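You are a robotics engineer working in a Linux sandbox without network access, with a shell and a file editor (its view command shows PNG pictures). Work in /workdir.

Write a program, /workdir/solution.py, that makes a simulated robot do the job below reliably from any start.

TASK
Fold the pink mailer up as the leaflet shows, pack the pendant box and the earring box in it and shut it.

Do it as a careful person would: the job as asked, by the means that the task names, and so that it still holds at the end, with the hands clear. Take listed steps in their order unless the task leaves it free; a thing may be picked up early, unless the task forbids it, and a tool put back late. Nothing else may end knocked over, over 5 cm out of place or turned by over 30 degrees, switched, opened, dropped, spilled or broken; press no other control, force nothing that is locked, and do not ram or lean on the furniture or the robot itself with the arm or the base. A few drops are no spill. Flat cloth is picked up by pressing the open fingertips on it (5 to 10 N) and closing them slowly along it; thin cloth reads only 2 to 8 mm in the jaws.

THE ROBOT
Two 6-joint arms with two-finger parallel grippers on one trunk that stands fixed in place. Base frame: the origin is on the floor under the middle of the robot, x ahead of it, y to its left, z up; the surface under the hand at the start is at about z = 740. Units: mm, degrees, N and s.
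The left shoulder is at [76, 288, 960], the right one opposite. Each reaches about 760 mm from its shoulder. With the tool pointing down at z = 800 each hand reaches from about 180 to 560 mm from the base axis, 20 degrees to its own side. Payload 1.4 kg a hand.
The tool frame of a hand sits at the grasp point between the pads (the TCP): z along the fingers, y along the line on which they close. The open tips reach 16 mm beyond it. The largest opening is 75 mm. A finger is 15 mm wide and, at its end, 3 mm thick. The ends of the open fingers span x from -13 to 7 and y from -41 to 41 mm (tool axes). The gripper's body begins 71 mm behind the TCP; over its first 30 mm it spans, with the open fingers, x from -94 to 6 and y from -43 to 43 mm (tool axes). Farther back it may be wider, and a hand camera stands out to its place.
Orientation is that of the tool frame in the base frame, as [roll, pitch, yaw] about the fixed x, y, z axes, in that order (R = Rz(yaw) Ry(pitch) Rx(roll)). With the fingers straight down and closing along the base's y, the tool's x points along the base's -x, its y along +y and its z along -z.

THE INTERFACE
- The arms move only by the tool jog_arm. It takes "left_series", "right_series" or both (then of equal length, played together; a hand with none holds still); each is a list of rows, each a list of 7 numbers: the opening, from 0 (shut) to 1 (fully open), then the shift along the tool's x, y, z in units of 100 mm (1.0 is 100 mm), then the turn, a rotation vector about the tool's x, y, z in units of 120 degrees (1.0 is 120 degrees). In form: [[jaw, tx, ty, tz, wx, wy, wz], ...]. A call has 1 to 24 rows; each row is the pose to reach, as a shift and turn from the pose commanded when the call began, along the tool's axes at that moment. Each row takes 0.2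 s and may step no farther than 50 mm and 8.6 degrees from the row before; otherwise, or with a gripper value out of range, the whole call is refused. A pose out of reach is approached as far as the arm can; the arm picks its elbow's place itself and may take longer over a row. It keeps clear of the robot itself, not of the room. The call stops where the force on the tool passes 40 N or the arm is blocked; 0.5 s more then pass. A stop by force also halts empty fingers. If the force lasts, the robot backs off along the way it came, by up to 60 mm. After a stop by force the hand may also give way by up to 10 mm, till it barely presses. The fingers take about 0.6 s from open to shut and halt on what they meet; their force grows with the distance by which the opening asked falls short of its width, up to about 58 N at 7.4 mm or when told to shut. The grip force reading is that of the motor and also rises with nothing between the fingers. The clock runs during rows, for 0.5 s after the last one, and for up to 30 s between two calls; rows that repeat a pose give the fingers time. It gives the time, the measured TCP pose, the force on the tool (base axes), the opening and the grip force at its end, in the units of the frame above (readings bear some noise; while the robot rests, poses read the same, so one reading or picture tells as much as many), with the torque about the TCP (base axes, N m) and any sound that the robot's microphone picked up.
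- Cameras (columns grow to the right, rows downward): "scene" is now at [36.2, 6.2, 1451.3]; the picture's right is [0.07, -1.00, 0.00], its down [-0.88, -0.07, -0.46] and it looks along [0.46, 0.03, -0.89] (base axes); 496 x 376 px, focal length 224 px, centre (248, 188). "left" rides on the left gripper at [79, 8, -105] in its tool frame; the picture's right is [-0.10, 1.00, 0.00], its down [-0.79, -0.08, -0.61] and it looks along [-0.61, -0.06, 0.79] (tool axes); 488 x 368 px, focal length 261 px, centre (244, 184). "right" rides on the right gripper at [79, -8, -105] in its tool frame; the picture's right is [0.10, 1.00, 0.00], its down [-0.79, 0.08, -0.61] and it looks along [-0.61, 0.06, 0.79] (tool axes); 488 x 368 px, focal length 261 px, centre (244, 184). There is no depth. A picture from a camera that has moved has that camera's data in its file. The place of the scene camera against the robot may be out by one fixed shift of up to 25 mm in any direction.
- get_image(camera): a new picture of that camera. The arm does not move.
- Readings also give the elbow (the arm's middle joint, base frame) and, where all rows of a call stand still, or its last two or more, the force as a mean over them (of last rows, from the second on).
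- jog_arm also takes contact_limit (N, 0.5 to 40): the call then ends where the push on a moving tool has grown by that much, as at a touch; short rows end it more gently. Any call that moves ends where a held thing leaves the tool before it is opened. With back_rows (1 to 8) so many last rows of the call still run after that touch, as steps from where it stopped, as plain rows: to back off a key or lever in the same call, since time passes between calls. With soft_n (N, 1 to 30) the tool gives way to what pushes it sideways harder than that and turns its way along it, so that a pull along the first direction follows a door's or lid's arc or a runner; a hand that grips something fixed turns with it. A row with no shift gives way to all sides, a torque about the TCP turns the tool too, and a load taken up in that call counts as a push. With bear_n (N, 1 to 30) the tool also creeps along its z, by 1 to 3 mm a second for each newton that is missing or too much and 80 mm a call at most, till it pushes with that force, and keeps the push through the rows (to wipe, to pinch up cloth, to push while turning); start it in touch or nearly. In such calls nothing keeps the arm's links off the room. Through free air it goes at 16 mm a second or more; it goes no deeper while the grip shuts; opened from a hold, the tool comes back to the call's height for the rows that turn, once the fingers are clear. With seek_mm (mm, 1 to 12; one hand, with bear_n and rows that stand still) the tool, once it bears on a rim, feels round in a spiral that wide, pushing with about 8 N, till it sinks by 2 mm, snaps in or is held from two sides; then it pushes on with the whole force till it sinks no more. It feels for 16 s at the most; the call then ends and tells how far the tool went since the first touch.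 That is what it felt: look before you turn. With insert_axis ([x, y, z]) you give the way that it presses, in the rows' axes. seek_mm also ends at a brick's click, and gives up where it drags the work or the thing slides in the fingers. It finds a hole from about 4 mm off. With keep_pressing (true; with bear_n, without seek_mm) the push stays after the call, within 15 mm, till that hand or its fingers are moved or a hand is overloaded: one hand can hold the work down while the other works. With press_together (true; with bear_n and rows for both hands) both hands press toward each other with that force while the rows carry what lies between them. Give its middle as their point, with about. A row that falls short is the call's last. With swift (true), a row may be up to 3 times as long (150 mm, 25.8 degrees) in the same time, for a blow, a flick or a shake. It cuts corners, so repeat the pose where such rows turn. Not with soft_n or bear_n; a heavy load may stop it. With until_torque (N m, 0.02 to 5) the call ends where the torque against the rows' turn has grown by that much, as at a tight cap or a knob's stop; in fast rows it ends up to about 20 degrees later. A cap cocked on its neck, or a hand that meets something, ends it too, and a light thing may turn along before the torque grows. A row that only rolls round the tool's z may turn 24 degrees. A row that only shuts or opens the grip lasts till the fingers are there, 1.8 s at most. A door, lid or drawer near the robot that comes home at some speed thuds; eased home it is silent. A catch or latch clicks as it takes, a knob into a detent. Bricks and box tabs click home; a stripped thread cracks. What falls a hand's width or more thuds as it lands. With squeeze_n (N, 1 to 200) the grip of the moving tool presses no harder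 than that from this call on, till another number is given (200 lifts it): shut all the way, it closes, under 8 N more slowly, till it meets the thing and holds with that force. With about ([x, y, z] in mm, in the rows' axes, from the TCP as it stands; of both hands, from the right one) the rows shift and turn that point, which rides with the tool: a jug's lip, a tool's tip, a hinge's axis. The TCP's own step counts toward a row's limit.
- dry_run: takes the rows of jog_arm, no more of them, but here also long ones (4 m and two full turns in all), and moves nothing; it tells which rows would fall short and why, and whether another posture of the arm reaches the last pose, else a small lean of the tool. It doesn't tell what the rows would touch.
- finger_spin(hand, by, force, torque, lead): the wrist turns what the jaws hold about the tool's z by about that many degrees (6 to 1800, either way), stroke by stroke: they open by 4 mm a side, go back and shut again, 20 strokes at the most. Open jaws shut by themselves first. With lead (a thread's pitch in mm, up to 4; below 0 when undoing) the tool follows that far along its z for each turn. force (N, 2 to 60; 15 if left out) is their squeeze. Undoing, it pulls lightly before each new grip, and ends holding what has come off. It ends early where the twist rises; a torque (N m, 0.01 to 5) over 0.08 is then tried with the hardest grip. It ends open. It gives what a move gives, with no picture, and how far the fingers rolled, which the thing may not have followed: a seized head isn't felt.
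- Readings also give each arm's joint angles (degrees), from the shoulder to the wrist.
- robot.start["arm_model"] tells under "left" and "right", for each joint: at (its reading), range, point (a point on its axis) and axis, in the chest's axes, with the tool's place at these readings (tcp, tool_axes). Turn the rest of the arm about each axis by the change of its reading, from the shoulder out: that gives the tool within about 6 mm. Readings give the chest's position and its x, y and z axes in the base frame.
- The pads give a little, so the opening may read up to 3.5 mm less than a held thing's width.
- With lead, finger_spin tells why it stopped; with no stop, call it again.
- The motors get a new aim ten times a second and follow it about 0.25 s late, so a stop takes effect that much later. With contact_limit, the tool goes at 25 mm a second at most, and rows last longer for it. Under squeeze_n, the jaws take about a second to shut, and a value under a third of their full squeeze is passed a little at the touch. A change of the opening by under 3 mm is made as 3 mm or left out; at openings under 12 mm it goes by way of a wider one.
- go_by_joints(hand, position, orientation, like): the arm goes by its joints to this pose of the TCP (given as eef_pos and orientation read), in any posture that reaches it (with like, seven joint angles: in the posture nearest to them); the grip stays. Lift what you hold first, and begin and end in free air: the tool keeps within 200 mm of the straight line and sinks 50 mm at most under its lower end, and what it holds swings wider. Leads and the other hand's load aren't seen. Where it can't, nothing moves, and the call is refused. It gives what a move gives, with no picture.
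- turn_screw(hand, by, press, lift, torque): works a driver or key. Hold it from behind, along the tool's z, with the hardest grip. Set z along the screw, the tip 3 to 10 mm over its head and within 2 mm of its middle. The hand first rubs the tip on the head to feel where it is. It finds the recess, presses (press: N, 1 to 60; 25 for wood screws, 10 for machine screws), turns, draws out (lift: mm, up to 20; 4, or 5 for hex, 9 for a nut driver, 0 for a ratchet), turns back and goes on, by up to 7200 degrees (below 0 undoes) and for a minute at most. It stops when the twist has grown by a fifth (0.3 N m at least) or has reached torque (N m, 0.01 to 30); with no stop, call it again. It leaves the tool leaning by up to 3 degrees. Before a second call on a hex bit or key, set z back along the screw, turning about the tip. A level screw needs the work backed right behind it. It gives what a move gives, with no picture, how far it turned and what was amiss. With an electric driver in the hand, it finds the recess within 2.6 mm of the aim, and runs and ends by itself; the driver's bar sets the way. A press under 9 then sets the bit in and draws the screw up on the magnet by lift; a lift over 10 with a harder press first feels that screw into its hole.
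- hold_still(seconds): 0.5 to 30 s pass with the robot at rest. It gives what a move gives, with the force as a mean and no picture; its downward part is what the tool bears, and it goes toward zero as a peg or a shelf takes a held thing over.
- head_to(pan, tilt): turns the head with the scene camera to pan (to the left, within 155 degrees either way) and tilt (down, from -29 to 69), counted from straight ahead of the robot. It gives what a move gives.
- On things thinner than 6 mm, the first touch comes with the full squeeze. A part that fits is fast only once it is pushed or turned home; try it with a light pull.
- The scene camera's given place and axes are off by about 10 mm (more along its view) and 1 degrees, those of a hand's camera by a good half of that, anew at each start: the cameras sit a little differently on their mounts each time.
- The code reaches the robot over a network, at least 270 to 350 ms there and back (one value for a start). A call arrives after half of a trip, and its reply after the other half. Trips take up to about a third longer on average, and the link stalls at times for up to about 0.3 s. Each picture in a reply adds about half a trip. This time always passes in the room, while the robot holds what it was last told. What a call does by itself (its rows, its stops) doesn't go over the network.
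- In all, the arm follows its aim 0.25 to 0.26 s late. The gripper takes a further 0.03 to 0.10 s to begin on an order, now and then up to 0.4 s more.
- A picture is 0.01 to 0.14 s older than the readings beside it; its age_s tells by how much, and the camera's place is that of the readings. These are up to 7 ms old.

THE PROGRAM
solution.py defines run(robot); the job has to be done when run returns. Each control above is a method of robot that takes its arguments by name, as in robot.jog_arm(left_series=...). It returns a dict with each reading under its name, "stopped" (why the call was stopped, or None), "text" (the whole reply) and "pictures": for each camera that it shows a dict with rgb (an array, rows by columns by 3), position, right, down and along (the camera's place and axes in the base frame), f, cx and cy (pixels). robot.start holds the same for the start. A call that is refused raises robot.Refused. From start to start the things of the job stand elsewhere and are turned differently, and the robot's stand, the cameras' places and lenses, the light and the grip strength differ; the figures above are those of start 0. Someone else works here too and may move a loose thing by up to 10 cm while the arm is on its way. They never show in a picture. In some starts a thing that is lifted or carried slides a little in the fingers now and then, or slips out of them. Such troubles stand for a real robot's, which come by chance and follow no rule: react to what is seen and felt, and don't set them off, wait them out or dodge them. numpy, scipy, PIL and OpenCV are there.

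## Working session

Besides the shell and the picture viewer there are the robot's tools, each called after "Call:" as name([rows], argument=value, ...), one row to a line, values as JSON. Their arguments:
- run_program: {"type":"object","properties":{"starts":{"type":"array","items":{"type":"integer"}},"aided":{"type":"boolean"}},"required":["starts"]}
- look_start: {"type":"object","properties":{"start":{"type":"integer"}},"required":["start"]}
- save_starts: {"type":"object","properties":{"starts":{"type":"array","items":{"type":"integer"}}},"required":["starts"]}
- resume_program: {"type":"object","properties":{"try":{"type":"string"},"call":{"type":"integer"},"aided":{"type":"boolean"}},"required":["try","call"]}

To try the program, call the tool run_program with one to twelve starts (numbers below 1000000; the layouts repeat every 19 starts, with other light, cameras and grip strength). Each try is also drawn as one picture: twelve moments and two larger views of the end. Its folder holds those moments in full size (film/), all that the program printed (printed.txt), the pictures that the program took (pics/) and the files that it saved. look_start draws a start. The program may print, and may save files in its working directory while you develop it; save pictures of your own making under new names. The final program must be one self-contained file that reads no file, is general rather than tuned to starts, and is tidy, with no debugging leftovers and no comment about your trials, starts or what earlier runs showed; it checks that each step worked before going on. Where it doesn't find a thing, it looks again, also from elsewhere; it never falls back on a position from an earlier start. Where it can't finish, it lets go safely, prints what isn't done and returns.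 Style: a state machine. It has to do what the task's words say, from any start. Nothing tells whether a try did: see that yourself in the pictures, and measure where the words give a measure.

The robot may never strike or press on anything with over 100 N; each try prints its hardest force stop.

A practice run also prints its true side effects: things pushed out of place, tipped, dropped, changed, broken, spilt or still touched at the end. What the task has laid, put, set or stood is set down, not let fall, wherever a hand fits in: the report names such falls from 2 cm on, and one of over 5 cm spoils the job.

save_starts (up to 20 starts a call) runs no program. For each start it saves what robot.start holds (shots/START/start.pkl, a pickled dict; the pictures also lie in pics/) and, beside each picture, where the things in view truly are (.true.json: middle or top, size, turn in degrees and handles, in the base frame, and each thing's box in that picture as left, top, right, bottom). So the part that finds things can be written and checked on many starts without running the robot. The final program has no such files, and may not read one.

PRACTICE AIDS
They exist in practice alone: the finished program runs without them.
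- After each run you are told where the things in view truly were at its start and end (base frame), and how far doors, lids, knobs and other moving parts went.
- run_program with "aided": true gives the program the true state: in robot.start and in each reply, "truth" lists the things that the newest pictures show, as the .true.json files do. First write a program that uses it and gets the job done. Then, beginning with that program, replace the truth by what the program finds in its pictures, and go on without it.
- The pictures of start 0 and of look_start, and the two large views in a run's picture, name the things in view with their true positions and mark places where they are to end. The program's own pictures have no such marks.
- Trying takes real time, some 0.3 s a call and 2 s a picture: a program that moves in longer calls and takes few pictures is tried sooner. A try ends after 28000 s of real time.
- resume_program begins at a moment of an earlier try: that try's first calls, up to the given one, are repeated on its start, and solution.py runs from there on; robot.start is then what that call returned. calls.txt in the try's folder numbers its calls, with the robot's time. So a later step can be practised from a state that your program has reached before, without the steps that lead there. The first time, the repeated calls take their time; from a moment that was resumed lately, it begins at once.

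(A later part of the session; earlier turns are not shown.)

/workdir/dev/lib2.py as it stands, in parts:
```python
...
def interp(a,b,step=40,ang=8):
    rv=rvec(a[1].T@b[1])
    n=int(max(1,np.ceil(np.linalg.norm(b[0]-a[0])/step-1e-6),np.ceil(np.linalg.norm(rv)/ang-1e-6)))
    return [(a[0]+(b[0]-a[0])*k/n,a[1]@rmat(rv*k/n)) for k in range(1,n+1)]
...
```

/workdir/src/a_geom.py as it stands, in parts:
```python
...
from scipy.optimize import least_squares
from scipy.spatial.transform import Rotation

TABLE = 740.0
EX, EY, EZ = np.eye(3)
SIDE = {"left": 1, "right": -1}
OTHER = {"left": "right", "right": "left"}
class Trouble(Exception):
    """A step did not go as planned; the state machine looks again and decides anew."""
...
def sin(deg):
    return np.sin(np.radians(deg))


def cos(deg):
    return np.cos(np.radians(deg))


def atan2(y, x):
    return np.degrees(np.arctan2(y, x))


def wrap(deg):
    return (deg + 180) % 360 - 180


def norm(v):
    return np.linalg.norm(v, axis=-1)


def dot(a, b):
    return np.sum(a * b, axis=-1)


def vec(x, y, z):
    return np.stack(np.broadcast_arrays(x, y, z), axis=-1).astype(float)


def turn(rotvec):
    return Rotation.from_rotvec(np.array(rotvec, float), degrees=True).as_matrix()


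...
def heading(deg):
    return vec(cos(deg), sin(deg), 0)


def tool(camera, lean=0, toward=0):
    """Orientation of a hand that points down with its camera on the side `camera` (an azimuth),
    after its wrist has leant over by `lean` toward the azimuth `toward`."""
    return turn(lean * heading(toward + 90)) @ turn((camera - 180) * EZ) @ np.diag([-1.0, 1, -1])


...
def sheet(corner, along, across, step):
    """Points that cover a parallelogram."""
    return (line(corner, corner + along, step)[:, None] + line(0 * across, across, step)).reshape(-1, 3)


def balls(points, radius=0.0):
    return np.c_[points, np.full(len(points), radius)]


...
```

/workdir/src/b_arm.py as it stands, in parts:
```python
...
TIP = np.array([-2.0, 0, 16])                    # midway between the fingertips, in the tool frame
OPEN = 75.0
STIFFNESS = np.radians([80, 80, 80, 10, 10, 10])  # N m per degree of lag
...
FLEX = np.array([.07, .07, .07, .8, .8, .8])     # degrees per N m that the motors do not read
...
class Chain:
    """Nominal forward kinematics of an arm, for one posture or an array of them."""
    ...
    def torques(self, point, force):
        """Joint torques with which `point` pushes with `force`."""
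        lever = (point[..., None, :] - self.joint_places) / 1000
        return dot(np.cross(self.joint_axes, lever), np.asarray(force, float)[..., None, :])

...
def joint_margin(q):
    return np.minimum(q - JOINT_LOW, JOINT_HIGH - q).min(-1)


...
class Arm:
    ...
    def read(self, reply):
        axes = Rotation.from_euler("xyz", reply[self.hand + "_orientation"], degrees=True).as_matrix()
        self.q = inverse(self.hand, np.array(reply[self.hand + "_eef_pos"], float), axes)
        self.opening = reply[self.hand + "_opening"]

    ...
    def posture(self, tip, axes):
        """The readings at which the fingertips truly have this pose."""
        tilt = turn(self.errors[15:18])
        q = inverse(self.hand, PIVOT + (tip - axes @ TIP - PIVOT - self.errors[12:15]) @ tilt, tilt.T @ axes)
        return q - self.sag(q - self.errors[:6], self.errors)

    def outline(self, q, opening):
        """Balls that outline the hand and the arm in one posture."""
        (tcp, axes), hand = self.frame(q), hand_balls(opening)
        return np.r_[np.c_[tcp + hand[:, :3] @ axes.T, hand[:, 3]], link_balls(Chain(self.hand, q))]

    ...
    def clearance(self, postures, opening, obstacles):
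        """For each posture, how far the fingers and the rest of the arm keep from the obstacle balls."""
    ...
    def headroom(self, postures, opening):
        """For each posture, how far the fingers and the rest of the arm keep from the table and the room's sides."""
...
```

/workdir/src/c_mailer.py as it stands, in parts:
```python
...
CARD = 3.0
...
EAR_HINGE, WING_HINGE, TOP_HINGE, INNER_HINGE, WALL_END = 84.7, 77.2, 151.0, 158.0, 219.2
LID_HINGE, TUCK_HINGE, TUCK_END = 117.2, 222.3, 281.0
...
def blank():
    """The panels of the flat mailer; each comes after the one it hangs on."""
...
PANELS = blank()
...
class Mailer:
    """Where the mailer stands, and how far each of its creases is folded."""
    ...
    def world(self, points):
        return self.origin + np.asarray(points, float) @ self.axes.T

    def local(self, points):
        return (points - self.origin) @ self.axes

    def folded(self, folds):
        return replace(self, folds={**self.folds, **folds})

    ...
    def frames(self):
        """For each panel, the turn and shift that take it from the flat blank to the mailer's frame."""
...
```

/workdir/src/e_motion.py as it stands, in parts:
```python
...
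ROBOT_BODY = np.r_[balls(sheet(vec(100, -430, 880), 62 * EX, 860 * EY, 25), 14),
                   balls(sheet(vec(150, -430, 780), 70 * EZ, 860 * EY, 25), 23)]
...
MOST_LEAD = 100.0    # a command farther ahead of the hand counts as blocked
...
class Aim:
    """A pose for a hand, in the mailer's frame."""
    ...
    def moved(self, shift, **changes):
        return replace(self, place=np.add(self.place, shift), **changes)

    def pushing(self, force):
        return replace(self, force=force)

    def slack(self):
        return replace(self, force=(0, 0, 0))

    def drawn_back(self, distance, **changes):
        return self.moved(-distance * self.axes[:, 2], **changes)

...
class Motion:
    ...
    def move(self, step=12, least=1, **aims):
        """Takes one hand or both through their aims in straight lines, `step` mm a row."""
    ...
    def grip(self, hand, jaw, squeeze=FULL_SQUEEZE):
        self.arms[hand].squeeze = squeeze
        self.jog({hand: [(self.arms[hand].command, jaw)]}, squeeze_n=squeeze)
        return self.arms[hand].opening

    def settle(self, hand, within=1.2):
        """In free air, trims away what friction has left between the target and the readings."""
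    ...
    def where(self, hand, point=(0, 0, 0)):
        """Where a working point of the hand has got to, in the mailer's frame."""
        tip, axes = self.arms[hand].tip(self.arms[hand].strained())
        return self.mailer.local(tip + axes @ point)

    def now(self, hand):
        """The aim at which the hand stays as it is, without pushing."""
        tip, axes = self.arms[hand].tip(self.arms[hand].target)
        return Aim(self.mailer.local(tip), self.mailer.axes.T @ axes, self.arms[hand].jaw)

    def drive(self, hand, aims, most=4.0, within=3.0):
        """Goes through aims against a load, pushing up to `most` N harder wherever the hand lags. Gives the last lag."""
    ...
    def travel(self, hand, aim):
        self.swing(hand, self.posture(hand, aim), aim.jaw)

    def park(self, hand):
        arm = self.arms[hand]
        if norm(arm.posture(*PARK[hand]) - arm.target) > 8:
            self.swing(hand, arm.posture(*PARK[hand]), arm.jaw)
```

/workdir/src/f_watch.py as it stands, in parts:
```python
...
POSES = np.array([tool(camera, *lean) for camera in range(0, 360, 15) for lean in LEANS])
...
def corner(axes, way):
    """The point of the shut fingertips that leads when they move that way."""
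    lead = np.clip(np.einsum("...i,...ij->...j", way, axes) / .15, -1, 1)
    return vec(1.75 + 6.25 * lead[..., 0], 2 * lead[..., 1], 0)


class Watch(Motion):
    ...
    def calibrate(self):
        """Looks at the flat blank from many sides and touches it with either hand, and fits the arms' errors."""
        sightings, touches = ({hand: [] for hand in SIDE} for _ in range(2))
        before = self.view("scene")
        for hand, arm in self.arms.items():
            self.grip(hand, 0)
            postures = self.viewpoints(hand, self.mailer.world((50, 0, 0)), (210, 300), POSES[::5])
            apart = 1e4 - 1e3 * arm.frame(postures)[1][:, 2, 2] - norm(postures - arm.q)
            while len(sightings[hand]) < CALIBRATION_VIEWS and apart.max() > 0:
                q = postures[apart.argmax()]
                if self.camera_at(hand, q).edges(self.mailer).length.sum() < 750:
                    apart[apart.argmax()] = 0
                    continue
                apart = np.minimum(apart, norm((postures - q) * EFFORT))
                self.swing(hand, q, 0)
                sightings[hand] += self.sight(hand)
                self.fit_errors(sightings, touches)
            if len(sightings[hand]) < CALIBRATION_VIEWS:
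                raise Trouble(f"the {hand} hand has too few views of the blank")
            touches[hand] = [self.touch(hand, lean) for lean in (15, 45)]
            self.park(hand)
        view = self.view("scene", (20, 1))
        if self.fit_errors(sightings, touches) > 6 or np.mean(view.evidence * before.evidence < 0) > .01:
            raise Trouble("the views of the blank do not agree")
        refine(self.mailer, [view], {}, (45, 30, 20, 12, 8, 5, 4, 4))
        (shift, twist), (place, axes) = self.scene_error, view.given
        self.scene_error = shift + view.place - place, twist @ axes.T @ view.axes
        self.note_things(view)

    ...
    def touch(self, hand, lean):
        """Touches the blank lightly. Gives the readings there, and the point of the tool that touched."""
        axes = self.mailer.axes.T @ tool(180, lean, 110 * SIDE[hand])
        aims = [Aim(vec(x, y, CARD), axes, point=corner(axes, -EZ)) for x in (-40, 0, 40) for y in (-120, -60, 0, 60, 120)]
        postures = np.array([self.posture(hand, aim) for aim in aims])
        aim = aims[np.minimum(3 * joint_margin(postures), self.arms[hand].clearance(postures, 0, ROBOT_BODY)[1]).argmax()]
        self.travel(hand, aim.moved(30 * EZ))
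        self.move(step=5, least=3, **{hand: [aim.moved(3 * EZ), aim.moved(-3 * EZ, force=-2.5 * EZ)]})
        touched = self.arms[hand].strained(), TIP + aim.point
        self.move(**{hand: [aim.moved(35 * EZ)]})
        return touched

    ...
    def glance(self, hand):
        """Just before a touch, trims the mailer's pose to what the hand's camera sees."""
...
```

```bash
cd /workdir && python3 - <<'E'
s=open('src/f_watch.py').read()
a=s.index("        axes = self.mailer.axes.T @ tool(180, lean, 110"); b=s.index("        self.travel(hand, aim.moved(30 * EZ))")
s=s[:a]+'''        leans, places = (10, 25, 35, 45, 55), list(itertools.product((-40, 0, 40), range(-180, 181, 60)))
        aims = [Aim(vec(*place, CARD), axes, point=corner(axes, -EZ)) for place in places
                for axes in (self.mailer.axes.T @ tool(180, angle, 125 * SIDE[hand]) for angle in leans)]
        postures = np.array([self.posture(hand, aim) for aim in aims])
        room = np.minimum(3 * joint_margin(postures), self.arms[hand].clearance(postures, 0, ROBOT_BODY)[1])
        aim = aims[np.argmax(np.minimum(room, 50) - np.tile(np.abs(np.subtract(leans, lean)), len(places)) / 2)]
'''+s[b:]
s=s.replace("for lean in (15, 45)]","for lean in (10, 45)]")
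open('src/f_watch.py','w').write(s)
E
cat > src/g_strokes.py <<'E'
# ---------------------------------------------------------------- planning strokes

FINGER = 3.0    # thickness of a fingertip
ELASTIC = 13.0  # a crease springs back fully from this angle
MOST_COST = 150


def lacking(have, need):
    """Cost of having less room than is wanted."""
    return 10 * (np.maximum(need - have, 0) / need) ** 2 + 20 * np.maximum(-have, 0) / need


def standing(mailer, but=()):
    """The card that stands clear of the table."""
    card = mailer.outline([name for name in PANELS if name not in but] + ["base"])
    return card[card[:, 2] > TABLE + 2 * CARD]


@dataclass
class Mark:
    """One moment of a stroke: how the mailer stands, where the fingertip is and how it pushes."""
    mailer: Mailer
    place: np.ndarray
    way: np.ndarray
    force: float = 0.0
    gap: float = 0.0  # how far the fingers keep from the card

    def ahead(self, gap=10):
        return replace(self, place=self.place - gap * self.way, force=0, gap=gap)


class Strokes(Watch):
    """Chooses how to hold a hand so that only its fingertips touch the card, and pushes panels over."""

    def postures(self, hand, places, axes, points):
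        tips = places - np.einsum("...ij,...j->...i", axes, np.asarray(points, float))
        return self.arms[hand].posture(self.mailer.world(tips), self.mailer.axes @ axes)

    def cost(self, hand, postures, jaw, force, mailer, touched, others=None):
        """How cramped each posture is, among the card, the other things, and the balls `others` or the other arm."""
        arm, other, chain = self.arms[hand], self.arms[OTHER[hand]], Chain(hand, postures)
        others = other.outline(other.q, other.jaw) if others is None else others
        push = chain.torques(chain.tcp + chain.axes @ TIP, force @ self.mailer.axes.T)
        commands, untouched = postures + (1 / STIFFNESS + FLEX) * push, standing(mailer, touched)
        cost = 3 * lacking(np.minimum(joint_margin(postures), joint_margin(commands) + 5), 16)
        cost += lacking(arm.headroom(postures, jaw)[1], 20)
        cost += lacking(np.min(arm.clearance(postures, jaw, np.concatenate([ROBOT_BODY, *self.things.values()])), 0), 30)
        cost += lacking(np.min(arm.clearance(postures, jaw, others), 0) - 25, 40)
        cost += lacking(arm.clearance(postures, jaw, mailer.outline())[1], 26)
        if len(untouched):
            cost += lacking(arm.clearance(postures, jaw, untouched)[0], 14)
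        if np.any(force):
            cost += 3 * lacking(np.min(arm.clearance(commands, jaw, ROBOT_BODY), 0), 15)
            cost += 5 * (norm(Chain(hand, commands).tcp - chain.tcp) / MOST_LEAD) ** 4
        return cost

    def best(self, hand, options, touched=(), others=None, bias=0):
        """Of several lists of aims, the one that leaves the most room."""
        costs = np.zeros((len(options), len(options[0])))
        for k, aims in enumerate(zip(*options)):
            places, axes, points, jaws, forces = (np.array([getattr(aim, key) for aim in aims], float)
                                                  for key in ("place", "axes", "point", "jaw", "force"))
            postures = self.postures(hand, places, axes, points)
            able = (joint_margin(postures) > 3) & np.isfinite(costs).all(1)
            costs[~able, k] = np.inf
            if able.any():
                costs[able, k] = self.cost(hand, postures[able], jaws.max(), forces[able],
                                           self.mailer.folded(aims[0].folds), touched, others)
        chosen = np.argmin(costs.sum(1) + bias)
        self.accept(hand, costs[chosen], options[chosen])
        return options[chosen]

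    def accept(self, hand, costs, aims):
        if max(costs) > MOST_COST:
            raise Trouble(f"the {hand} hand has no room for its stroke")

    def plan(self, hand, marks, touched):
        """Aims with which the shut fingers push the touched panels through the marks."""
        arm, steps = self.arms[hand], []
        for mark in marks:
            points = corner(POSES, mark.way)
            able = joint_margin(self.postures(hand, mark.place, POSES, points)) > 4
            if not able.any():
                raise Trouble(f"the {hand} hand cannot reach the {touched[0]}")
            axes, points, back, pushed = POSES[able], points[able], np.full(able.sum(), 40.0), mark.mailer.outline(touched)
            for _ in range(7):
                postures = self.postures(hand, mark.place - back[:, None] * mark.way, axes, points)
                back = np.clip(back - arm.clearance(postures, 0, pushed)[0] + .7 * mark.gap, 0, 40)
            postures = self.postures(hand, mark.place - back[:, None] * mark.way, axes, points)
            cost = self.cost(hand, postures, 0, mark.force * mark.way, mark.mailer, touched)
            cost += (back / 8) ** 2 + lacking(arm.headroom(postures, 0)[0], 4) + 1e3 * (joint_margin(postures) < 3)
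            kept = np.argsort(cost)[:500]
            steps.append([values[kept] for values in (cost, postures, axes, points, back)])
        total, links = steps[0][0], []
        for before, after in zip(steps, steps[1:]):
            change = after[1][:, None] - before[1]
            ways = total + dot(change, change) / 300
            links.append(ways.argmin(1))
            total = ways.min(1) + after[0]
        chosen = [total.argmin()]
        for link in links[::-1]:
            chosen.insert(0, link[chosen[0]])
        aims = [Aim(mark.place - back[k] * mark.way, axes[k], 0, mark.force * mark.way, points[k])
                for mark, (_, _, axes, points, back), k in zip(marks, steps, chosen)]
        self.accept(hand, [step[0][k] for step, k in zip(steps, chosen)], aims)
        return aims

    def swept(self, hand, aims):
        return np.concatenate([self.arms[hand].outline(self.posture(hand, aim), aim.jaw) for aim in aims])

    def mark_on(self, name, angle, point, moment=0, panel=None, way=1, folds=None):
        """The mark for folding a crease further (`way` 1) or back (-1) to an angle, by a point of the flat blank."""
        mailer = self.mailer.folded({**(folds or {}), name: angle})
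        axes, shift = mailer.frames[panel or name]
        radius = (vec(*point, 0) - PANELS[name].hinge) @ PANELS[name].outward
        bent = np.clip(way * (angle - self.mailer.folds[name]) / ELASTIC, 0, 1)
        return Mark(mailer, shift + axes @ vec(*point, CARD * (way < 0)), way * axes[:, 2], bent * moment / radius)

    def riding(self, aim, name, before, after):
        """Where an aim that rides on a panel comes to when the folds change."""
        (a, p), (b, q) = (self.mailer.folded(folds).frames[name] for folds in (before, after))
        return replace(aim, place=b @ a.T @ (aim.place - p) + q, axes=b @ a.T @ aim.axes, folds=after)

    def carried(self, aim, goal):
        """Where an aim that rides with the mailer comes to when the mailer goes to `goal`."""
        spin = self.mailer.axes.T @ goal.axes
        return replace(aim, place=self.mailer.local(goal.world(aim.place)), axes=spin @ aim.axes, force=spin @ aim.force)

    def approach(self, hand, *aims, within=2.0):
        """Travels to the first aim, checks from there where the mailer is, and comes to rest at the last."""
        self.travel(hand, aims[0])
        self.glance(hand)
        self.move(**{hand: aims[-1:]})
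        self.settle(hand, within)

    def push(self, hand, marks, touched, rest):
        """Pushes a panel through the marks, and lets it spring back. At the mark `rest` it has left the fingers."""
        aims = self.plan(hand, marks, touched)
        self.approach(hand, aims[0], within=2.5)
        self.move(step=7, **{hand: aims[1:]})
        back = aims[-2:rest:-1] + [aims[rest].moved(-8 * marks[rest].way)]
        self.move(step=14, **{hand: [aim.slack() for aim in back]})


E
cat > src/h_holds.py <<'E'
# ---------------------------------------------------------------- holding and moving the mailer

def side_wall(side):
    return [f"{side} {name}" for name in ("outer wall", "wall top", "inner wall")]


def ears(side):
    return [f"{side} back ear", f"{side} front ear"]


WALL_MIDDLE = 84.5       # Y of the middle of a rolled side wall
WALL_TOP = 66.0
DOUBLE_WALL = (6, 13.5)  # what the jaws read on a side wall that is latched


@dataclass
class Hold:
    hand: str
    kind: str            # "pin", "clasp", "wall" or "rim"
    force: np.ndarray
    way_out: np.ndarray


class Holds(Strokes):
    """Ways in which one hand keeps the mailer still for the other, and in which the mailer is moved."""

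    def __init__(self, robot):
        super().__init__(robot)
        self.holds = {}

    def holding(self, hand):
        return self.holds[hand].kind if hand in self.holds else None

    def bear_down(self, hand, aim, kind, force, way_out):
        self.holds[hand] = Hold(hand, kind, force, way_out)
        self.move(least=3, **{hand: [aim.pushing(-3 * EZ), aim.pushing(force)]})

    def release(self, hand):
        """Lets go of the mailer, if this hand holds it."""
        hold = self.holds.pop(hand, None)
        if hold:
            aim = self.now(hand)
            self.move(least=3, **{hand: [aim.pushing(hold.force / 6), aim]})
            if hold.kind != "pin":
                self.grip(hand, 25)
            self.move(**{hand: [aim.moved(hold.way_out, jaw=self.arms[hand].jaw)]})

    def clear(self, *hands):
        for hand in hands:
            self.release(hand)
            self.park(hand)

    def pin(self, hand, places, stroke, folds):
        """Presses the flat card on the table with shut fingers, clear of the other hand's stroke and of these folds."""
        poses = POSES[::3][POSES[::3, 2, 2] < -cos(47)]
        options = [[Aim(vec(*place, CARD), axes, 0, -20 * EZ, corner(axes, -EZ), state) for state in ({}, *folds)]
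                   for place in places for axes in poses]
        aim = self.best(hand, options, others=self.swept(OTHER[hand], stroke),
                        bias=np.tile(16 * (1 + poses[:, 2, 2]), len(places)))[0].slack()
        self.approach(hand, aim.moved(25 * EZ), aim.moved(3 * EZ))
        self.bear_down(hand, aim, "pin", -20 * EZ, 25 * EZ)

    def clasp(self, hand):
        """Draws the half-raised front wall upright between the jaws, and presses its foot on the table."""
        s, options = SIDE[hand], []
        for y, lean, camera in itertools.product((25, 35, 45), (0, 10, 20, 30, 40), (90, -90)):
            axes = turn(-3 * EY) @ tool(camera, lean, 90 * s)
            options.append([Aim(vec(x, s * y, CARD), axes, jaw,
                                point=corner(axes, -EZ) * EX + np.sign(axes[0, 1]) * jaw / 2 * EY)
                            for x, jaw in ((-48, 66), (-51, 3))])
        middle = balls(self.mailer.world(sheet(vec(-100, 0, 60), 200 * EX, 200 * EZ, 20)), -10)
        wide, shut = self.best(hand, options, ["front wall"], middle)
        self.approach(hand, wide.moved(70 * EZ), wide.moved(5 * EZ))
        self.move(least=3, **{hand: [wide.pushing(-4 * EZ)]})
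        self.move(step=2.5, **{hand: [shut.pushing(-4 * EZ)]})
        self.grip(hand, 0, 40)
        self.bear_down(hand, replace(shut, jaw=0), "clasp", -16 * EZ, 70 * EZ)

    def take_wall(self, hand):
        """Grips the latched side wall on the hand's own side, and presses it on the table."""
        options = [[Aim(vec(x, SIDE[hand] * WALL_MIDDLE, 40), tool(camera, lean, 180), 30, -12 * EZ)]
                   for x in (-20, -10, 0) for lean in (10, 20, 30, 40) for camera in (180, 0)]
        aim = self.best(hand, options, side_wall(hand) + ears(hand))[0].slack()
        self.approach(hand, aim.drawn_back(45))
        self.move(**{hand: [aim]})
        self.settle(hand, 1.5)
        if not DOUBLE_WALL[0] < self.grip(hand, 0) < DOUBLE_WALL[1]:
            raise Trouble(f"the {hand} hand has missed its wall")
        self.bear_down(hand, replace(aim, jaw=0), "wall", -12 * EZ, 70 * EZ)

    def take_rim(self, hand):
        """Sets the slightly open jaws on the outer edge of a side wall, out of the lid's way."""
        s, jaw, force, options = SIDE[hand], 10, vec(0, -3 * SIDE[hand], -16), []
        for lean, x in itertools.product((52, 58), (-15, 0)):
            axes = tool(180, lean, 90 * s)
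            options.append([Aim(vec(x, s * (89.5 - jaw * cos(lean)), WALL_TOP), axes, jaw, force,
                                vec(2, np.sign(axes[2, 1]) * jaw / 2, 0))])
        aim = self.best(hand, options, PANELS)[0].slack()
        self.approach(hand, aim.moved((0, 22 * s, 10)), aim.moved((0, 10 * s, 4)), within=1.2)
        self.move(step=4, least=3, **{hand: [aim.moved((0, -3 * s, 4))]})
        self.bear_down(hand, aim.moved(-3 * s * EY), "rim", force, vec(0, 30 * s, 30))

    # -- moving the mailer

    def gap(self, mailer, names=None):
        """How far the mailer keeps from the other things."""
        things = np.concatenate([thing for name, thing in self.things.items() if not names or name in names] + [ROBOT_BODY])
        return (cKDTree(mailer.outline()[:, :3]).query(things[:, :3])[0] - things[:, 3]).min()

    def course(self, goal):
        """Poses by which the mailer gets to `goal`, turning early or late so as to keep off the other things."""
        start, end = np.array([[m.x, m.y, wrap(m.yaw)] for m in (self.mailer, goal)])
        share = np.linspace(0, 1, 9)[1:, None]
        courses = [[Mailer(*pose, self.mailer.folds) for pose in start + (end - start) * share ** np.array(haste)]
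                   for haste in ((1, 1, 1), (1, 1, 2), (1, 1, .6), (2, .7, 2), (.7, 2, 2))]
        return max(courses, key=lambda course: min(15, *map(self.gap, course)))

    def carry(self, goal, clamp=5, press=3):
        """Clamps the blank between both hands, by a flat edge on either side, and slides it over the table."""
        course, spots = self.course(goal), {"back ear": (78, 135), "inner wall": (0, WALL_END), "front ear": (-78, 135)}
        flat = {name: spot for name, spot in spots.items()
                if all(self.mailer.place(f"{side} {name}", vec(spot[0], s * spot[1], 0))[2] < 2 for side, s in SIDE.items())}
        aims = self.clamping(list(flat.values()), course)

        def both(make):
            return {hand: make(aims[hand], s) for hand, s in SIDE.items()}

        def along(aim, s):
            path = [self.carried(aim.pushing((0, -s * clamp, -press)), pose) for pose in course]
            way = path[-1].place - aim.place
            return [a.pushing(a.force + .9 * press * way / max(norm(way), 20)) for a in path]

        for hand, s in SIDE.items():
            self.travel(hand, aims[hand].moved((0, 12 * s, 30)))
        self.glance("right")
        self.move(step=6, **both(lambda a, s: [a.moved(12 * s * EY, force=-press * EZ)]))
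        self.move(step=3, least=4, **both(lambda a, s: [a.pushing((0, -s * force, -press)) for force in (3, clamp + 1)]))
        self.move(step=8, **both(along))
        self.mailer = course[-1]
        self.move(step=8, least=3, **both(lambda a, s: [a.moved(12 * s * EY, force=-EZ), a.moved((0, 24 * s, 8)),
                                                        a.moved((0, 28 * s, 50))]))

    def clamping(self, spots, course):
        """For each hand, the aim at the pair of edges by which both can best follow the course."""
        choices = []
        for spot, hand in itertools.product(spots, SIDE):
            s, tilts = SIDE[hand], np.arange(0, 45, 5)
            aims = [Aim(vec(spot[0], s * (spot[1] + 1.5), 0), turn(-tilt * EY) @ tool(180, 11, 90 * s),
                        point=(7.5 * min(1, tilt / 10), 0, 0)) for tilt in tilts]
            costs = .06 * tilts
            for ridden in zip(*([aim.moved(14 * s * EY), self.carried(aim, course[3]), self.carried(aim, course[-1])]
                                for aim in aims)):
                postures = np.array([self.posture(hand, aim) for aim in ridden])
                costs = costs + self.cost(hand, postures, 0, 0 * EZ, Mailer(0, 0, 0), PANELS, ROBOT_BODY)
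                costs[joint_margin(postures) < 3] = np.inf
            choices.append((costs.min(), aims[costs.argmin()]))
        left, right = min(zip(choices[::2], choices[1::2]), key=lambda pair: pair[0][0] + pair[1][0])
        self.accept("left", [left[0]], [left[1]])
        self.accept("right", [right[0]], [right[1]])
        return {"left": left[1], "right": right[1]}

    def drag(self, hand, goal):
        """Lifts the mailer a little with the hand that grips it, and sets it down at `goal`."""
        aim, course = self.now(hand), self.course(goal)
        self.move(least=3, **{hand: [aim, aim.moved(10 * EZ)]})
        self.move(**{hand: [self.carried(aim.moved(10 * EZ), pose) for pose in course[1::2]]})
        self.mailer = course[-1]
        self.move(least=3, **{hand: [aim, aim.pushing(self.holds[hand].force)]})


E
cat > src/i_folds.py <<'E'
# ---------------------------------------------------------------- the folds

class Folds(Holds):
    """The strokes that fold the mailer. Each is done by one hand, while the other holds if need be."""

    # -- getting under the flat card

    def hook(self, hand, edge, azimuth, angle=30, press=20):
        """One fingertip pins the card behind a crease while the other draws the panel's edge up."""
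        out, axis, half = heading(azimuth), heading(azimuth + 90), 37.0

        def aim(axes, swing=0, width=half, force=0, share=1.0, jaw=None):
            way = np.sign(axes[:, 1] @ out)
            pin = corner(axes, -EZ) * EX - way * width * EY
            point, axes = pin + way * width * (1 - share) * EY, turn(-swing * axis) @ axes
            place = vec(*edge, CARD) - 2 * half * out + axes @ (point - pin)
            return Aim(place, axes, 2 * width if jaw is None else jaw, -force * EZ, point)

        ways = list(itertools.product(range(-30, 31, 10), (90, -90)))
        starts = [turn(2.4 * axis) @ turn(tilt * out) @ tool(azimuth + side) for tilt, side in ways]
        axes = self.best(hand, [[aim(axes, swing, force=press) for swing in (0, angle)] for axes in starts],
                         bias=[(tilt / 15) ** 2 for tilt, _ in ways])[0].axes
        feeler = aim(axes, -2, share=-1).moved(2.6 * EZ)
        self.approach(hand, feeler.moved(7 * out + 30 * EZ), feeler.moved(7 * out + 3 * EZ), within=1.2)
        self.move(least=3, **{hand: [feeler.moved(7 * out, force=-2.5 * EZ), feeler.moved(-3 * out, force=-2.5 * (EZ + out))]})
        shift = (self.where(hand, feeler.point) - feeler.place) * [1, 1, 0]
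        self.move(least=2, **{hand: [aim(axes, force=force, share=share).moved(shift)
                                     for force, share in ((press / 2, .2), (press, .6))]})
        width = min(half, (self.grip(hand, 0, 7) or 70) / 2)
        self.move(step=24, **{hand: [aim(axes, swing, width, press, jaw=0).moved(shift) for swing in (0, angle)]})
        self.grip(hand, OPEN)
        self.move(**{hand: [aim(axes, .6 * angle).moved(shift), aim(axes, .5 * angle).moved(shift + 45 * EZ)]})

    def scoop(self, name, edge, depth, axes):
        """Aims that slip one finger under a panel's raised edge, tilt the panel and close on it."""
        jaw, edge, out, folds = 24, vec(*edge, 0), PANELS[name].outward, {name: 40}
        lower = corner(axes, -EZ) * EX - np.sign(axes[2, 1]) * jaw / 2 * EY
        held = self.mailer.folded(folds).place(name, edge - depth * out + CARD / 2 * EZ)
        aim = Aim(edge + 7 * out + FINGER * abs(axes[2, 1]) * EZ, axes, jaw, point=lower)
        return [aim, aim.moved(-13 * out + 1.5 * EZ), Aim(held, axes, jaw, EZ - out, lower, folds),
                Aim(held, axes, CARD + 2, EZ - out, lower * EX, folds)]

    def lift(self, hand, name, options, pins, squeeze):
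        """Slips under a hooked panel, grips it and swings it up with its wall, by the best of these lists of aims."""
        aims = self.best(hand, options, [name])
        self.pin(OTHER[hand], pins, aims[2::2], [aims[6].folds, aims[-2].folds])
        self.approach(hand, aims[0].moved(25 * EZ), aims[0].moved(5 * EZ), within=1.2)
        self.move(least=4, **{hand: [aims[0].moved(-3 * EZ, force=-1.5 * EZ)]})
        shift = (self.where(hand, aims[0].point) - aims[0].place) * EZ
        self.move(least=2, **{hand: [aims[0].moved(shift + 2 * EZ)]})
        self.settle(hand, 1)
        self.move(step=4, least=2, **{hand: [aim.moved(shift) for aim in aims[1:4]]})
        self.grip(hand, 0, squeeze)
        self.move(step=10, **{hand: aims[4:-1]})
        self.move(**{hand: aims[-1:]})
        self.move(least=3, **{hand: [replace(aims[-1], jaw=40), aims[-1].drawn_back(50, jaw=40)]})

    # -- the back and front walls

    def lift_back_wall(self, hand):
        s, wing, options = SIDE[hand], f"{hand} lid wing", []
        for skew, twist in itertools.product((-35, -25, -15, -5), (30, 45, 60, 75)):
            aims = self.scoop(wing, (180, s * 131.3), 25, tool(180, 50, 90 * s) @ turn(skew * EY))
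            for angle, force in ((13, 2), (30, 2), (50, 2), (70, 2), (96, 2), (70, 0), (50, 0)):
                folds = {wing: 40, "back wall": angle, "lid": 6}
                aim = self.riding(aims[3], wing, aims[3].folds, folds)
                aims.append(replace(aim, jaw=0, axes=aim.axes @ turn(twist * angle / 90 * EY),
                                    force=force * self.mailer.folded(folds).frames[wing][0][:, 2]))
            options.append(aims)
        self.lift(hand, wing, options, list(itertools.product((-50, -35), (-45 * s, -20 * s, 0))), 5)

    def lift_front_wall(self, hand):
        s, ear, options = SIDE[hand], f"{hand} front ear", []
        for skew, twist in itertools.product((-30, -15, 0, 15), (0, -15, -30, -45, -60)):
            aims = self.scoop(ear, (-104, s * 130), 35, tool(180, 50, 90 * s) @ turn(skew * EY))
            for angle, fold in ((13, 40), (30, 38), (50, 28), (70, 16), (90, 4), (93, -8), (94, -20), (55, 0)):
                folds = {ear: fold, "front wall": angle}
                aim = self.riding(aims[3], ear, aims[3].folds, folds)
                aims.append(replace(aim, jaw=0, axes=aim.axes @ turn(twist * angle / 90 * EY),
                                    force=np.interp(fold, [0, 40], [2.5, 4]) * self.mailer.folded(folds).frames[ear][0][:, 2]))
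            options.append(aims[:-1] + [replace(aims[-1].slack(), axes=aims[-2].axes)])
        self.lift(hand, ear, options, [(-20, -30 * s), (-20, -55 * s)], 20)

    def push_back_wall(self, hand, deep):
        """Pushes the back wall and lid over from behind; `deep`, so far that the wall stays upright afterwards."""
        s, start = SIDE[hand], self.mailer.folds["back wall"]

        def mark(angle, folds=None):
            point = np.interp(angle, (63, 75, 95, 115), (170, 150, 128, 109)), np.interp(angle, (63, 95, 115), (65, 42, 25))
            moment = np.interp(angle, (130, 150, 165), (140, 800, 950))
            return self.mark_on("back wall", angle, (point[0], s * point[1]), moment, folds=folds)

        angles = [*np.linspace(start + 15, 130, max(2, int((135 - start) / 17))), *((145, 158, 168) if deep else (137,))]
        marks = [mark(start).ahead()] + [mark(angle) for angle in angles]
        splayed = {f"{side} back ear": -42 for side in SIDE} if deep else {}
        out = [mark(angle, splayed) for angle in ((135, 112, 100) if deep else (115, 95, 78))]
        aims = self.plan(hand, marks + out[:2] + [out[2].ahead(25)], ["lid", "back wall", f"{hand} lid wing", f"{hand} back ear"])
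        aims, out = aims[:-3], aims[-3:]
        self.pin(OTHER[hand], [(x, -s * y) for x, y in ((-10, 143), (10, 143))] + [(0, -s * 180)] * (not deep),
                 aims, [m.mailer.folds for m in marks[-4::3]])
        self.approach(hand, aims[0], within=2.5)
        self.move(step=7, **{hand: aims[1:-2]})
        for _ in range(3):
            self.move(step=5, **{hand: [aims[-2], aims[-1].moved(5 * marks[-1].mailer.frames["back wall"][0][:, 0])]})
            if not deep or (self.where(hand, aims[-1].point) - aims[-1].place)[2] < 5:
                break
            self.move(step=8, **{hand: [aims[-4].pushing(2 * marks[-4].way)]})
        self.move(**{hand: [aim.slack() for aim in aims[-2:-1] + out]})

    def nudge_back_wall(self, hand):
        """Sets the back wall upright again, so that its ear lies within the side wall."""
        point = (104, SIDE[hand] * 62)
        marks = [self.mark_on("back wall", min(self.mailer.folds["back wall"], 88), point).ahead(12),
                 replace(self.mark_on("back wall", 94, point), force=1.5)]
        self.push(hand, marks, ["back wall", f"{hand} back ear"], 0)

    def fold_ear(self, hand, ear):
        start, point = self.mailer.folds[ear], (75 if "back" in ear else -82, SIDE[hand] * 124)
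        angles = np.linspace(start + 15, 166, int((166 - start) / 17))
        marks = [self.mark_on(ear, start, point).ahead()] + [self.mark_on(ear, angle, point, 45) for angle in angles]
        self.push(hand, marks, [ear], np.sum(angles < 92))

    def open_wing(self, hand):
        """Pushes a lid wing back flat, out of the way of the ear and the side wall."""
        wing = f"{hand} lid wing"
        start, point = self.mailer.folds[wing], (182, SIDE[hand] * 120)
        marks = [self.mark_on(wing, angle, point, 70, way=-1) for angle in (start, start - 15, -15, -35, -50)]
        self.push(hand, [marks[0].ahead()] + marks[1:], [wing], 1)

    # -- the side walls

    def on_side_wall(self, side, x, outer, rolled, radius, lean, out, jaw, force, finger):
        """An aim with the inner face of one finger on the inner wall, `radius` mm from its crease."""
        s, folds = SIDE[side], dict(zip(side_wall(side), (outer, rolled / 2, rolled / 2)))
        axes, shift = self.mailer.folded(folds).frames[f"{side} inner wall"]
        return Aim(shift + axes @ vec(x, s * (INNER_HINGE + radius), 0), turn(-s * out * EX) @ tool(180, lean, 180), jaw,
                   force * axes[:, 2], vec(2, finger * s * jaw / 2, 0), folds)

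    def raise_side_wall(self, hand):
        """While the other hand lifts the mailer a little, slips a finger under the side wall, and then raises it."""
        other, options = OTHER[hand], []
        for x, lean in itertools.product((-10, 0), (20, 26, 32, 38)):
            under = self.on_side_wall(hand, x, 0, 0, 46, 0, 52, 44, 0, 1).moved(8 * EZ)
            stages = ((12, 22, 0, 52), (30, 24, .3, 50), (50, 24, .6, 44), (70, 24, 1, 36), (90, 26, 1, 30), (90, 55, 1, 26))
            options.append([under.moved(28 * SIDE[hand] * EY), under]
                           + [self.on_side_wall(hand, x, outer, rolled, 44, share * lean, out, 26, .8, 1)
                              for outer, rolled, share, out in stages])
        aims = self.best(hand, options, side_wall(hand) + ears(hand))
        self.approach(hand, aims[0].moved(20 * EZ), aims[0])
        held = self.now(other)
        self.move(least=3, **{other: [held, held.moved(22 * EZ)]})
        self.settle(other, 2)
        self.move(step=8, **{hand: aims[1:2]})
        self.move(least=3, **{other: [held, held.pushing(self.holds[other].force)]})
        self.move(step=10, **{hand: aims[2:]})
        self.move(**{hand: [aim.slack() for aim in (aims[-2], aims[-3], aims[-3].drawn_back(45))]})

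    def roll_side_wall(self, hand):
        """Rolls the inner wall over the ears between the open jaws, and squeezes its tabs into their slots."""
        s, names, options = SIDE[hand], side_wall(hand), []
        outer, top, inner = (self.mailer.folds[name] for name in names)
        rolled, done = min(top + inner, 50), dict.fromkeys(names, 90)
        stages = ((min(outer, 70) - 12, rolled, 20, 0), (min(outer, 70) + 10, rolled, 20, .8), (90, rolled + 12, 15, 1),
                  (90, 65, 8, 1.7), (90, 90, 0, 2), (90, 112, 0, 2), (90, 135, 0, 2))
        for x, lean in itertools.product((-10, 0, 8), (30, 36, 42)):
            options.append([self.on_side_wall(hand, x, a, b, 42, lean, out, 74, force, -1) for a, b, out, force in stages]
                           + [Aim(vec(x, s * WALL_MIDDLE, 32), tool(180, lean, 180), 70, point=2 * EX, folds=done)])
        aims = self.best(hand, options, names + ears(hand))
        self.approach(hand, aims[0], within=3)
        self.move(step=8, **{hand: aims[1:5]})
        self.move(step=6, **{hand: aims[5:]})
        self.grip(hand, 0, 16)
        self.grip(hand, 56)
        low = Aim(aims[-1].place * [1, 1, 0] + 12 * EZ, aims[-1].axes, 56)
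        self.move(step=5, **{hand: [low.pushing(-3 * EZ)]})
        width = self.grip(hand, 0, 40)
        self.grip(hand, 30 if width < DOUBLE_WALL[1] else 70)
        self.move(**{hand: [low.drawn_back(75, jaw=self.arms[hand].jaw)]})
        if not DOUBLE_WALL[0] < width < DOUBLE_WALL[1]:
            raise Trouble(f"the {hand} inner wall has not gone home")
        top = Aim(vec(0, s * WALL_MIDDLE, WALL_TOP + 1), low.axes, 3, point=corner(low.axes, -EZ) * EX)
        self.move(least=3, **{hand: [top.moved(10 * EZ)]})
        self.settle(hand, 2)
        self.move(least=3, **{hand: [top.pushing(-3 * EZ), top.pushing(-12 * EZ), top, top.moved(15 * EZ)]})

    # -- the lid

    def fold_tuck_flap(self, hand):
        """Grips the tuck flap from the side, and folds it over while it pulls the lid back against it."""
        s, name, depth, options = SIDE[hand], "tuck flap", 26, []
        axes, shift = self.mailer.frames[name]
        start = np.array([self.mailer.folds["lid"], self.mailer.folds[name]])
        stages = [(*(start + share * ((-33, 138) - start)), 4.5 * min(1, .3 + 1.5 * share))
                  for share in np.linspace(0, 1, 10)[1:]] + [(-20, 95, 1.5), (-10, 58, 0)]
        for skew, flip in itertools.product((0, 8, 16, 24, 32), (1, -1)):
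            y, z = flip * EZ, vec(-sin(skew), -s * cos(skew), 0)
            aim = Aim(shift + axes @ vec(TUCK_HINGE + 33, s * (72.8 - depth), CARD / 2),
                      axes @ np.column_stack([np.cross(y, z), y, z]), 30)
            options.append([aim.drawn_back(depth + 20), aim] + [
                replace(self.riding(aim, name, {}, {"lid": lid, name: tuck}), jaw=0,
                        force=-force * self.mailer.folded({"lid": lid}).frames["lid"][0][:, 2]) for lid, tuck, force in stages])
        aims = self.best(hand, options, [name])
        self.approach(hand, aims[0])
        self.move(step=8, **{hand: aims[1:2]})
        self.grip(hand, 0)
        self.move(**{hand: aims[2:]})
        self.move(least=3, **{hand: [replace(aims[-1], jaw=30), aims[-1].drawn_back(depth + 25, jaw=30)]})

    def fold_wing(self, hand):
        """Folds a lid wing over with one finger, and then pinches it flat on the lid to set its crease."""
        s, wing, options = SIDE[hand], f"{hand} lid wing", []
        start, lid = min(self.mailer.folds[wing], 60), self.mailer.folds["lid"]
        stages = [(start - 28, 0, 0), (start, 0, 0)] + [
            (angle, 1.8 + .4 * (angle > 100), np.interp(angle, (42, 125), (6, -2))) for angle in np.linspace(start + 20, 125, 6)]
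        for lean, camera, spin in itertools.product((38, 46, 54, 62, 70, 78), (-90, 90), (0, -15, 15)):
            axes, aims = turn(spin * s * EZ) @ tool(camera, lean, 90 * s), []
            for angle, force, give in stages:
                mark = self.mark_on(wing, angle, (168, s * (WING_HINGE + 40)), folds={"lid": lid + give})
                jaw = 74 if angle < 120 else 66
                point = vec(2, -np.sign(axes[0, 1]) * (jaw / 2 + np.interp(angle, (0, 60, 110), (6, 2, 0))), 0)
                aims.append(Aim(mark.place, axes, jaw, force * mark.way, point))
            pinch = Aim(self.mailer.place("lid", (166, s * 46, 4)), tool(camera, lean, 90 * s), 50, point=2 * EX)
            options.append(aims + [pinch, replace(pinch, jaw=6)])
        aims = self.best(hand, options, [wing, "lid"])[:-1]
        self.approach(hand, aims[0], within=2.5)
        self.drive(hand, aims[1:6])
        self.drive(hand, aims[6:])
        self.grip(hand, 0, 20)
        self.move(least=2, **{hand: [replace(aims[-1], jaw=0)]})
        self.grip(hand, 66)
        self.move(step=8, **{hand: [aim.slack() for aim in aims[-2:-5:-1] + [aims[-4].drawn_back(50)]]})

    def press_lid(self, hand, angle, force):
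        start, point = self.mailer.folds["lid"], (205, SIDE[hand] * 10)
        angles = np.linspace(min(start + 13, angle - 3), angle, 4)
        marks = [self.mark_on("lid", start, point).ahead(12)] + [self.mark_on("lid", a, point, 190) for a in angles]
        self.push(hand, marks[:-1] + [replace(marks[-1], force=force)], ["lid", "tuck flap"], 1)

    def tuck_in(self, hand):
        """Spans the lid and the tuck flap with the jaws, bends the flap in and lowers it behind the front wall."""
        s, lid, tuck, options = SIDE[hand], self.mailer.folds["lid"], self.mailer.folds["tuck flap"], []
        level = max(lid + 3, 86 - tuck / 2)
        for camera, lean, y in itertools.product((90, -90), (0, 12, 24, 36), (0, 20 * s)):
            def span(lid, tuck, behind, press, push):
                folds = {"lid": lid, "tuck flap": tuck}
                mailer = self.mailer.folded(folds)
                back, front = mailer.place("lid", (TUCK_HINGE - behind, y, 0)), mailer.place("tuck flap", (TUCK_HINGE + 30, y, 0))
                slope = turn(-atan2(back[2] - front[2], back[0] - front[0]) * EY)
                axes, force = slope @ tool(camera, lean, 90 * s), mailer.frames["lid"][0] @ vec(-push, 0, press)
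                return Aim((back + front) / 2, axes, norm(back - front), force, corner(axes, slope @ -EZ) * EX, folds)

            first = span(level, tuck + 5, 44, 1, 0)
            point = first.point - np.sign(first.axes[0, 1]) * first.jaw / 2 * EY
            onto = [replace(first.slack(), place=self.mailer.folded({"lid": a}).place("tuck flap", (TUCK_HINGE + 30, y, 0)),
                            point=point, folds={}) for a in (lid - 12, lid)]
            options.append(onto + [first, span((level + 50) / 2, 88, 37, .5, 2), span(49, 124, 30, 0, 2.5),
                                   span(58, 124, 30, 1.2, 2), span(70, 124, 30, 1.6, 1)])
        aims = self.best(hand, options, ["lid", "tuck flap"])
        self.approach(hand, aims[0])
        self.move(step=6, **{hand: aims[1:3]})
        self.grip(hand, aims[2].jaw, 15)
        for aim in aims[3:]:
            self.move(step=3, least=5, **{hand: [aim]})
        self.move(least=4, **{hand: [replace(aims[-1], jaw=aims[-1].jaw + 20)]})
        self.move(step=8, **{hand: [aims[-1].slack().drawn_back(45, jaw=aims[-1].jaw + 20)]})


E
sed -i 's/^from scipy.spatial.transform import Rotation/from scipy.spatial import cKDTree\nfrom scipy.spatial.transform import Rotation/' src/a_geom.py
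```

```text
(no output)
```

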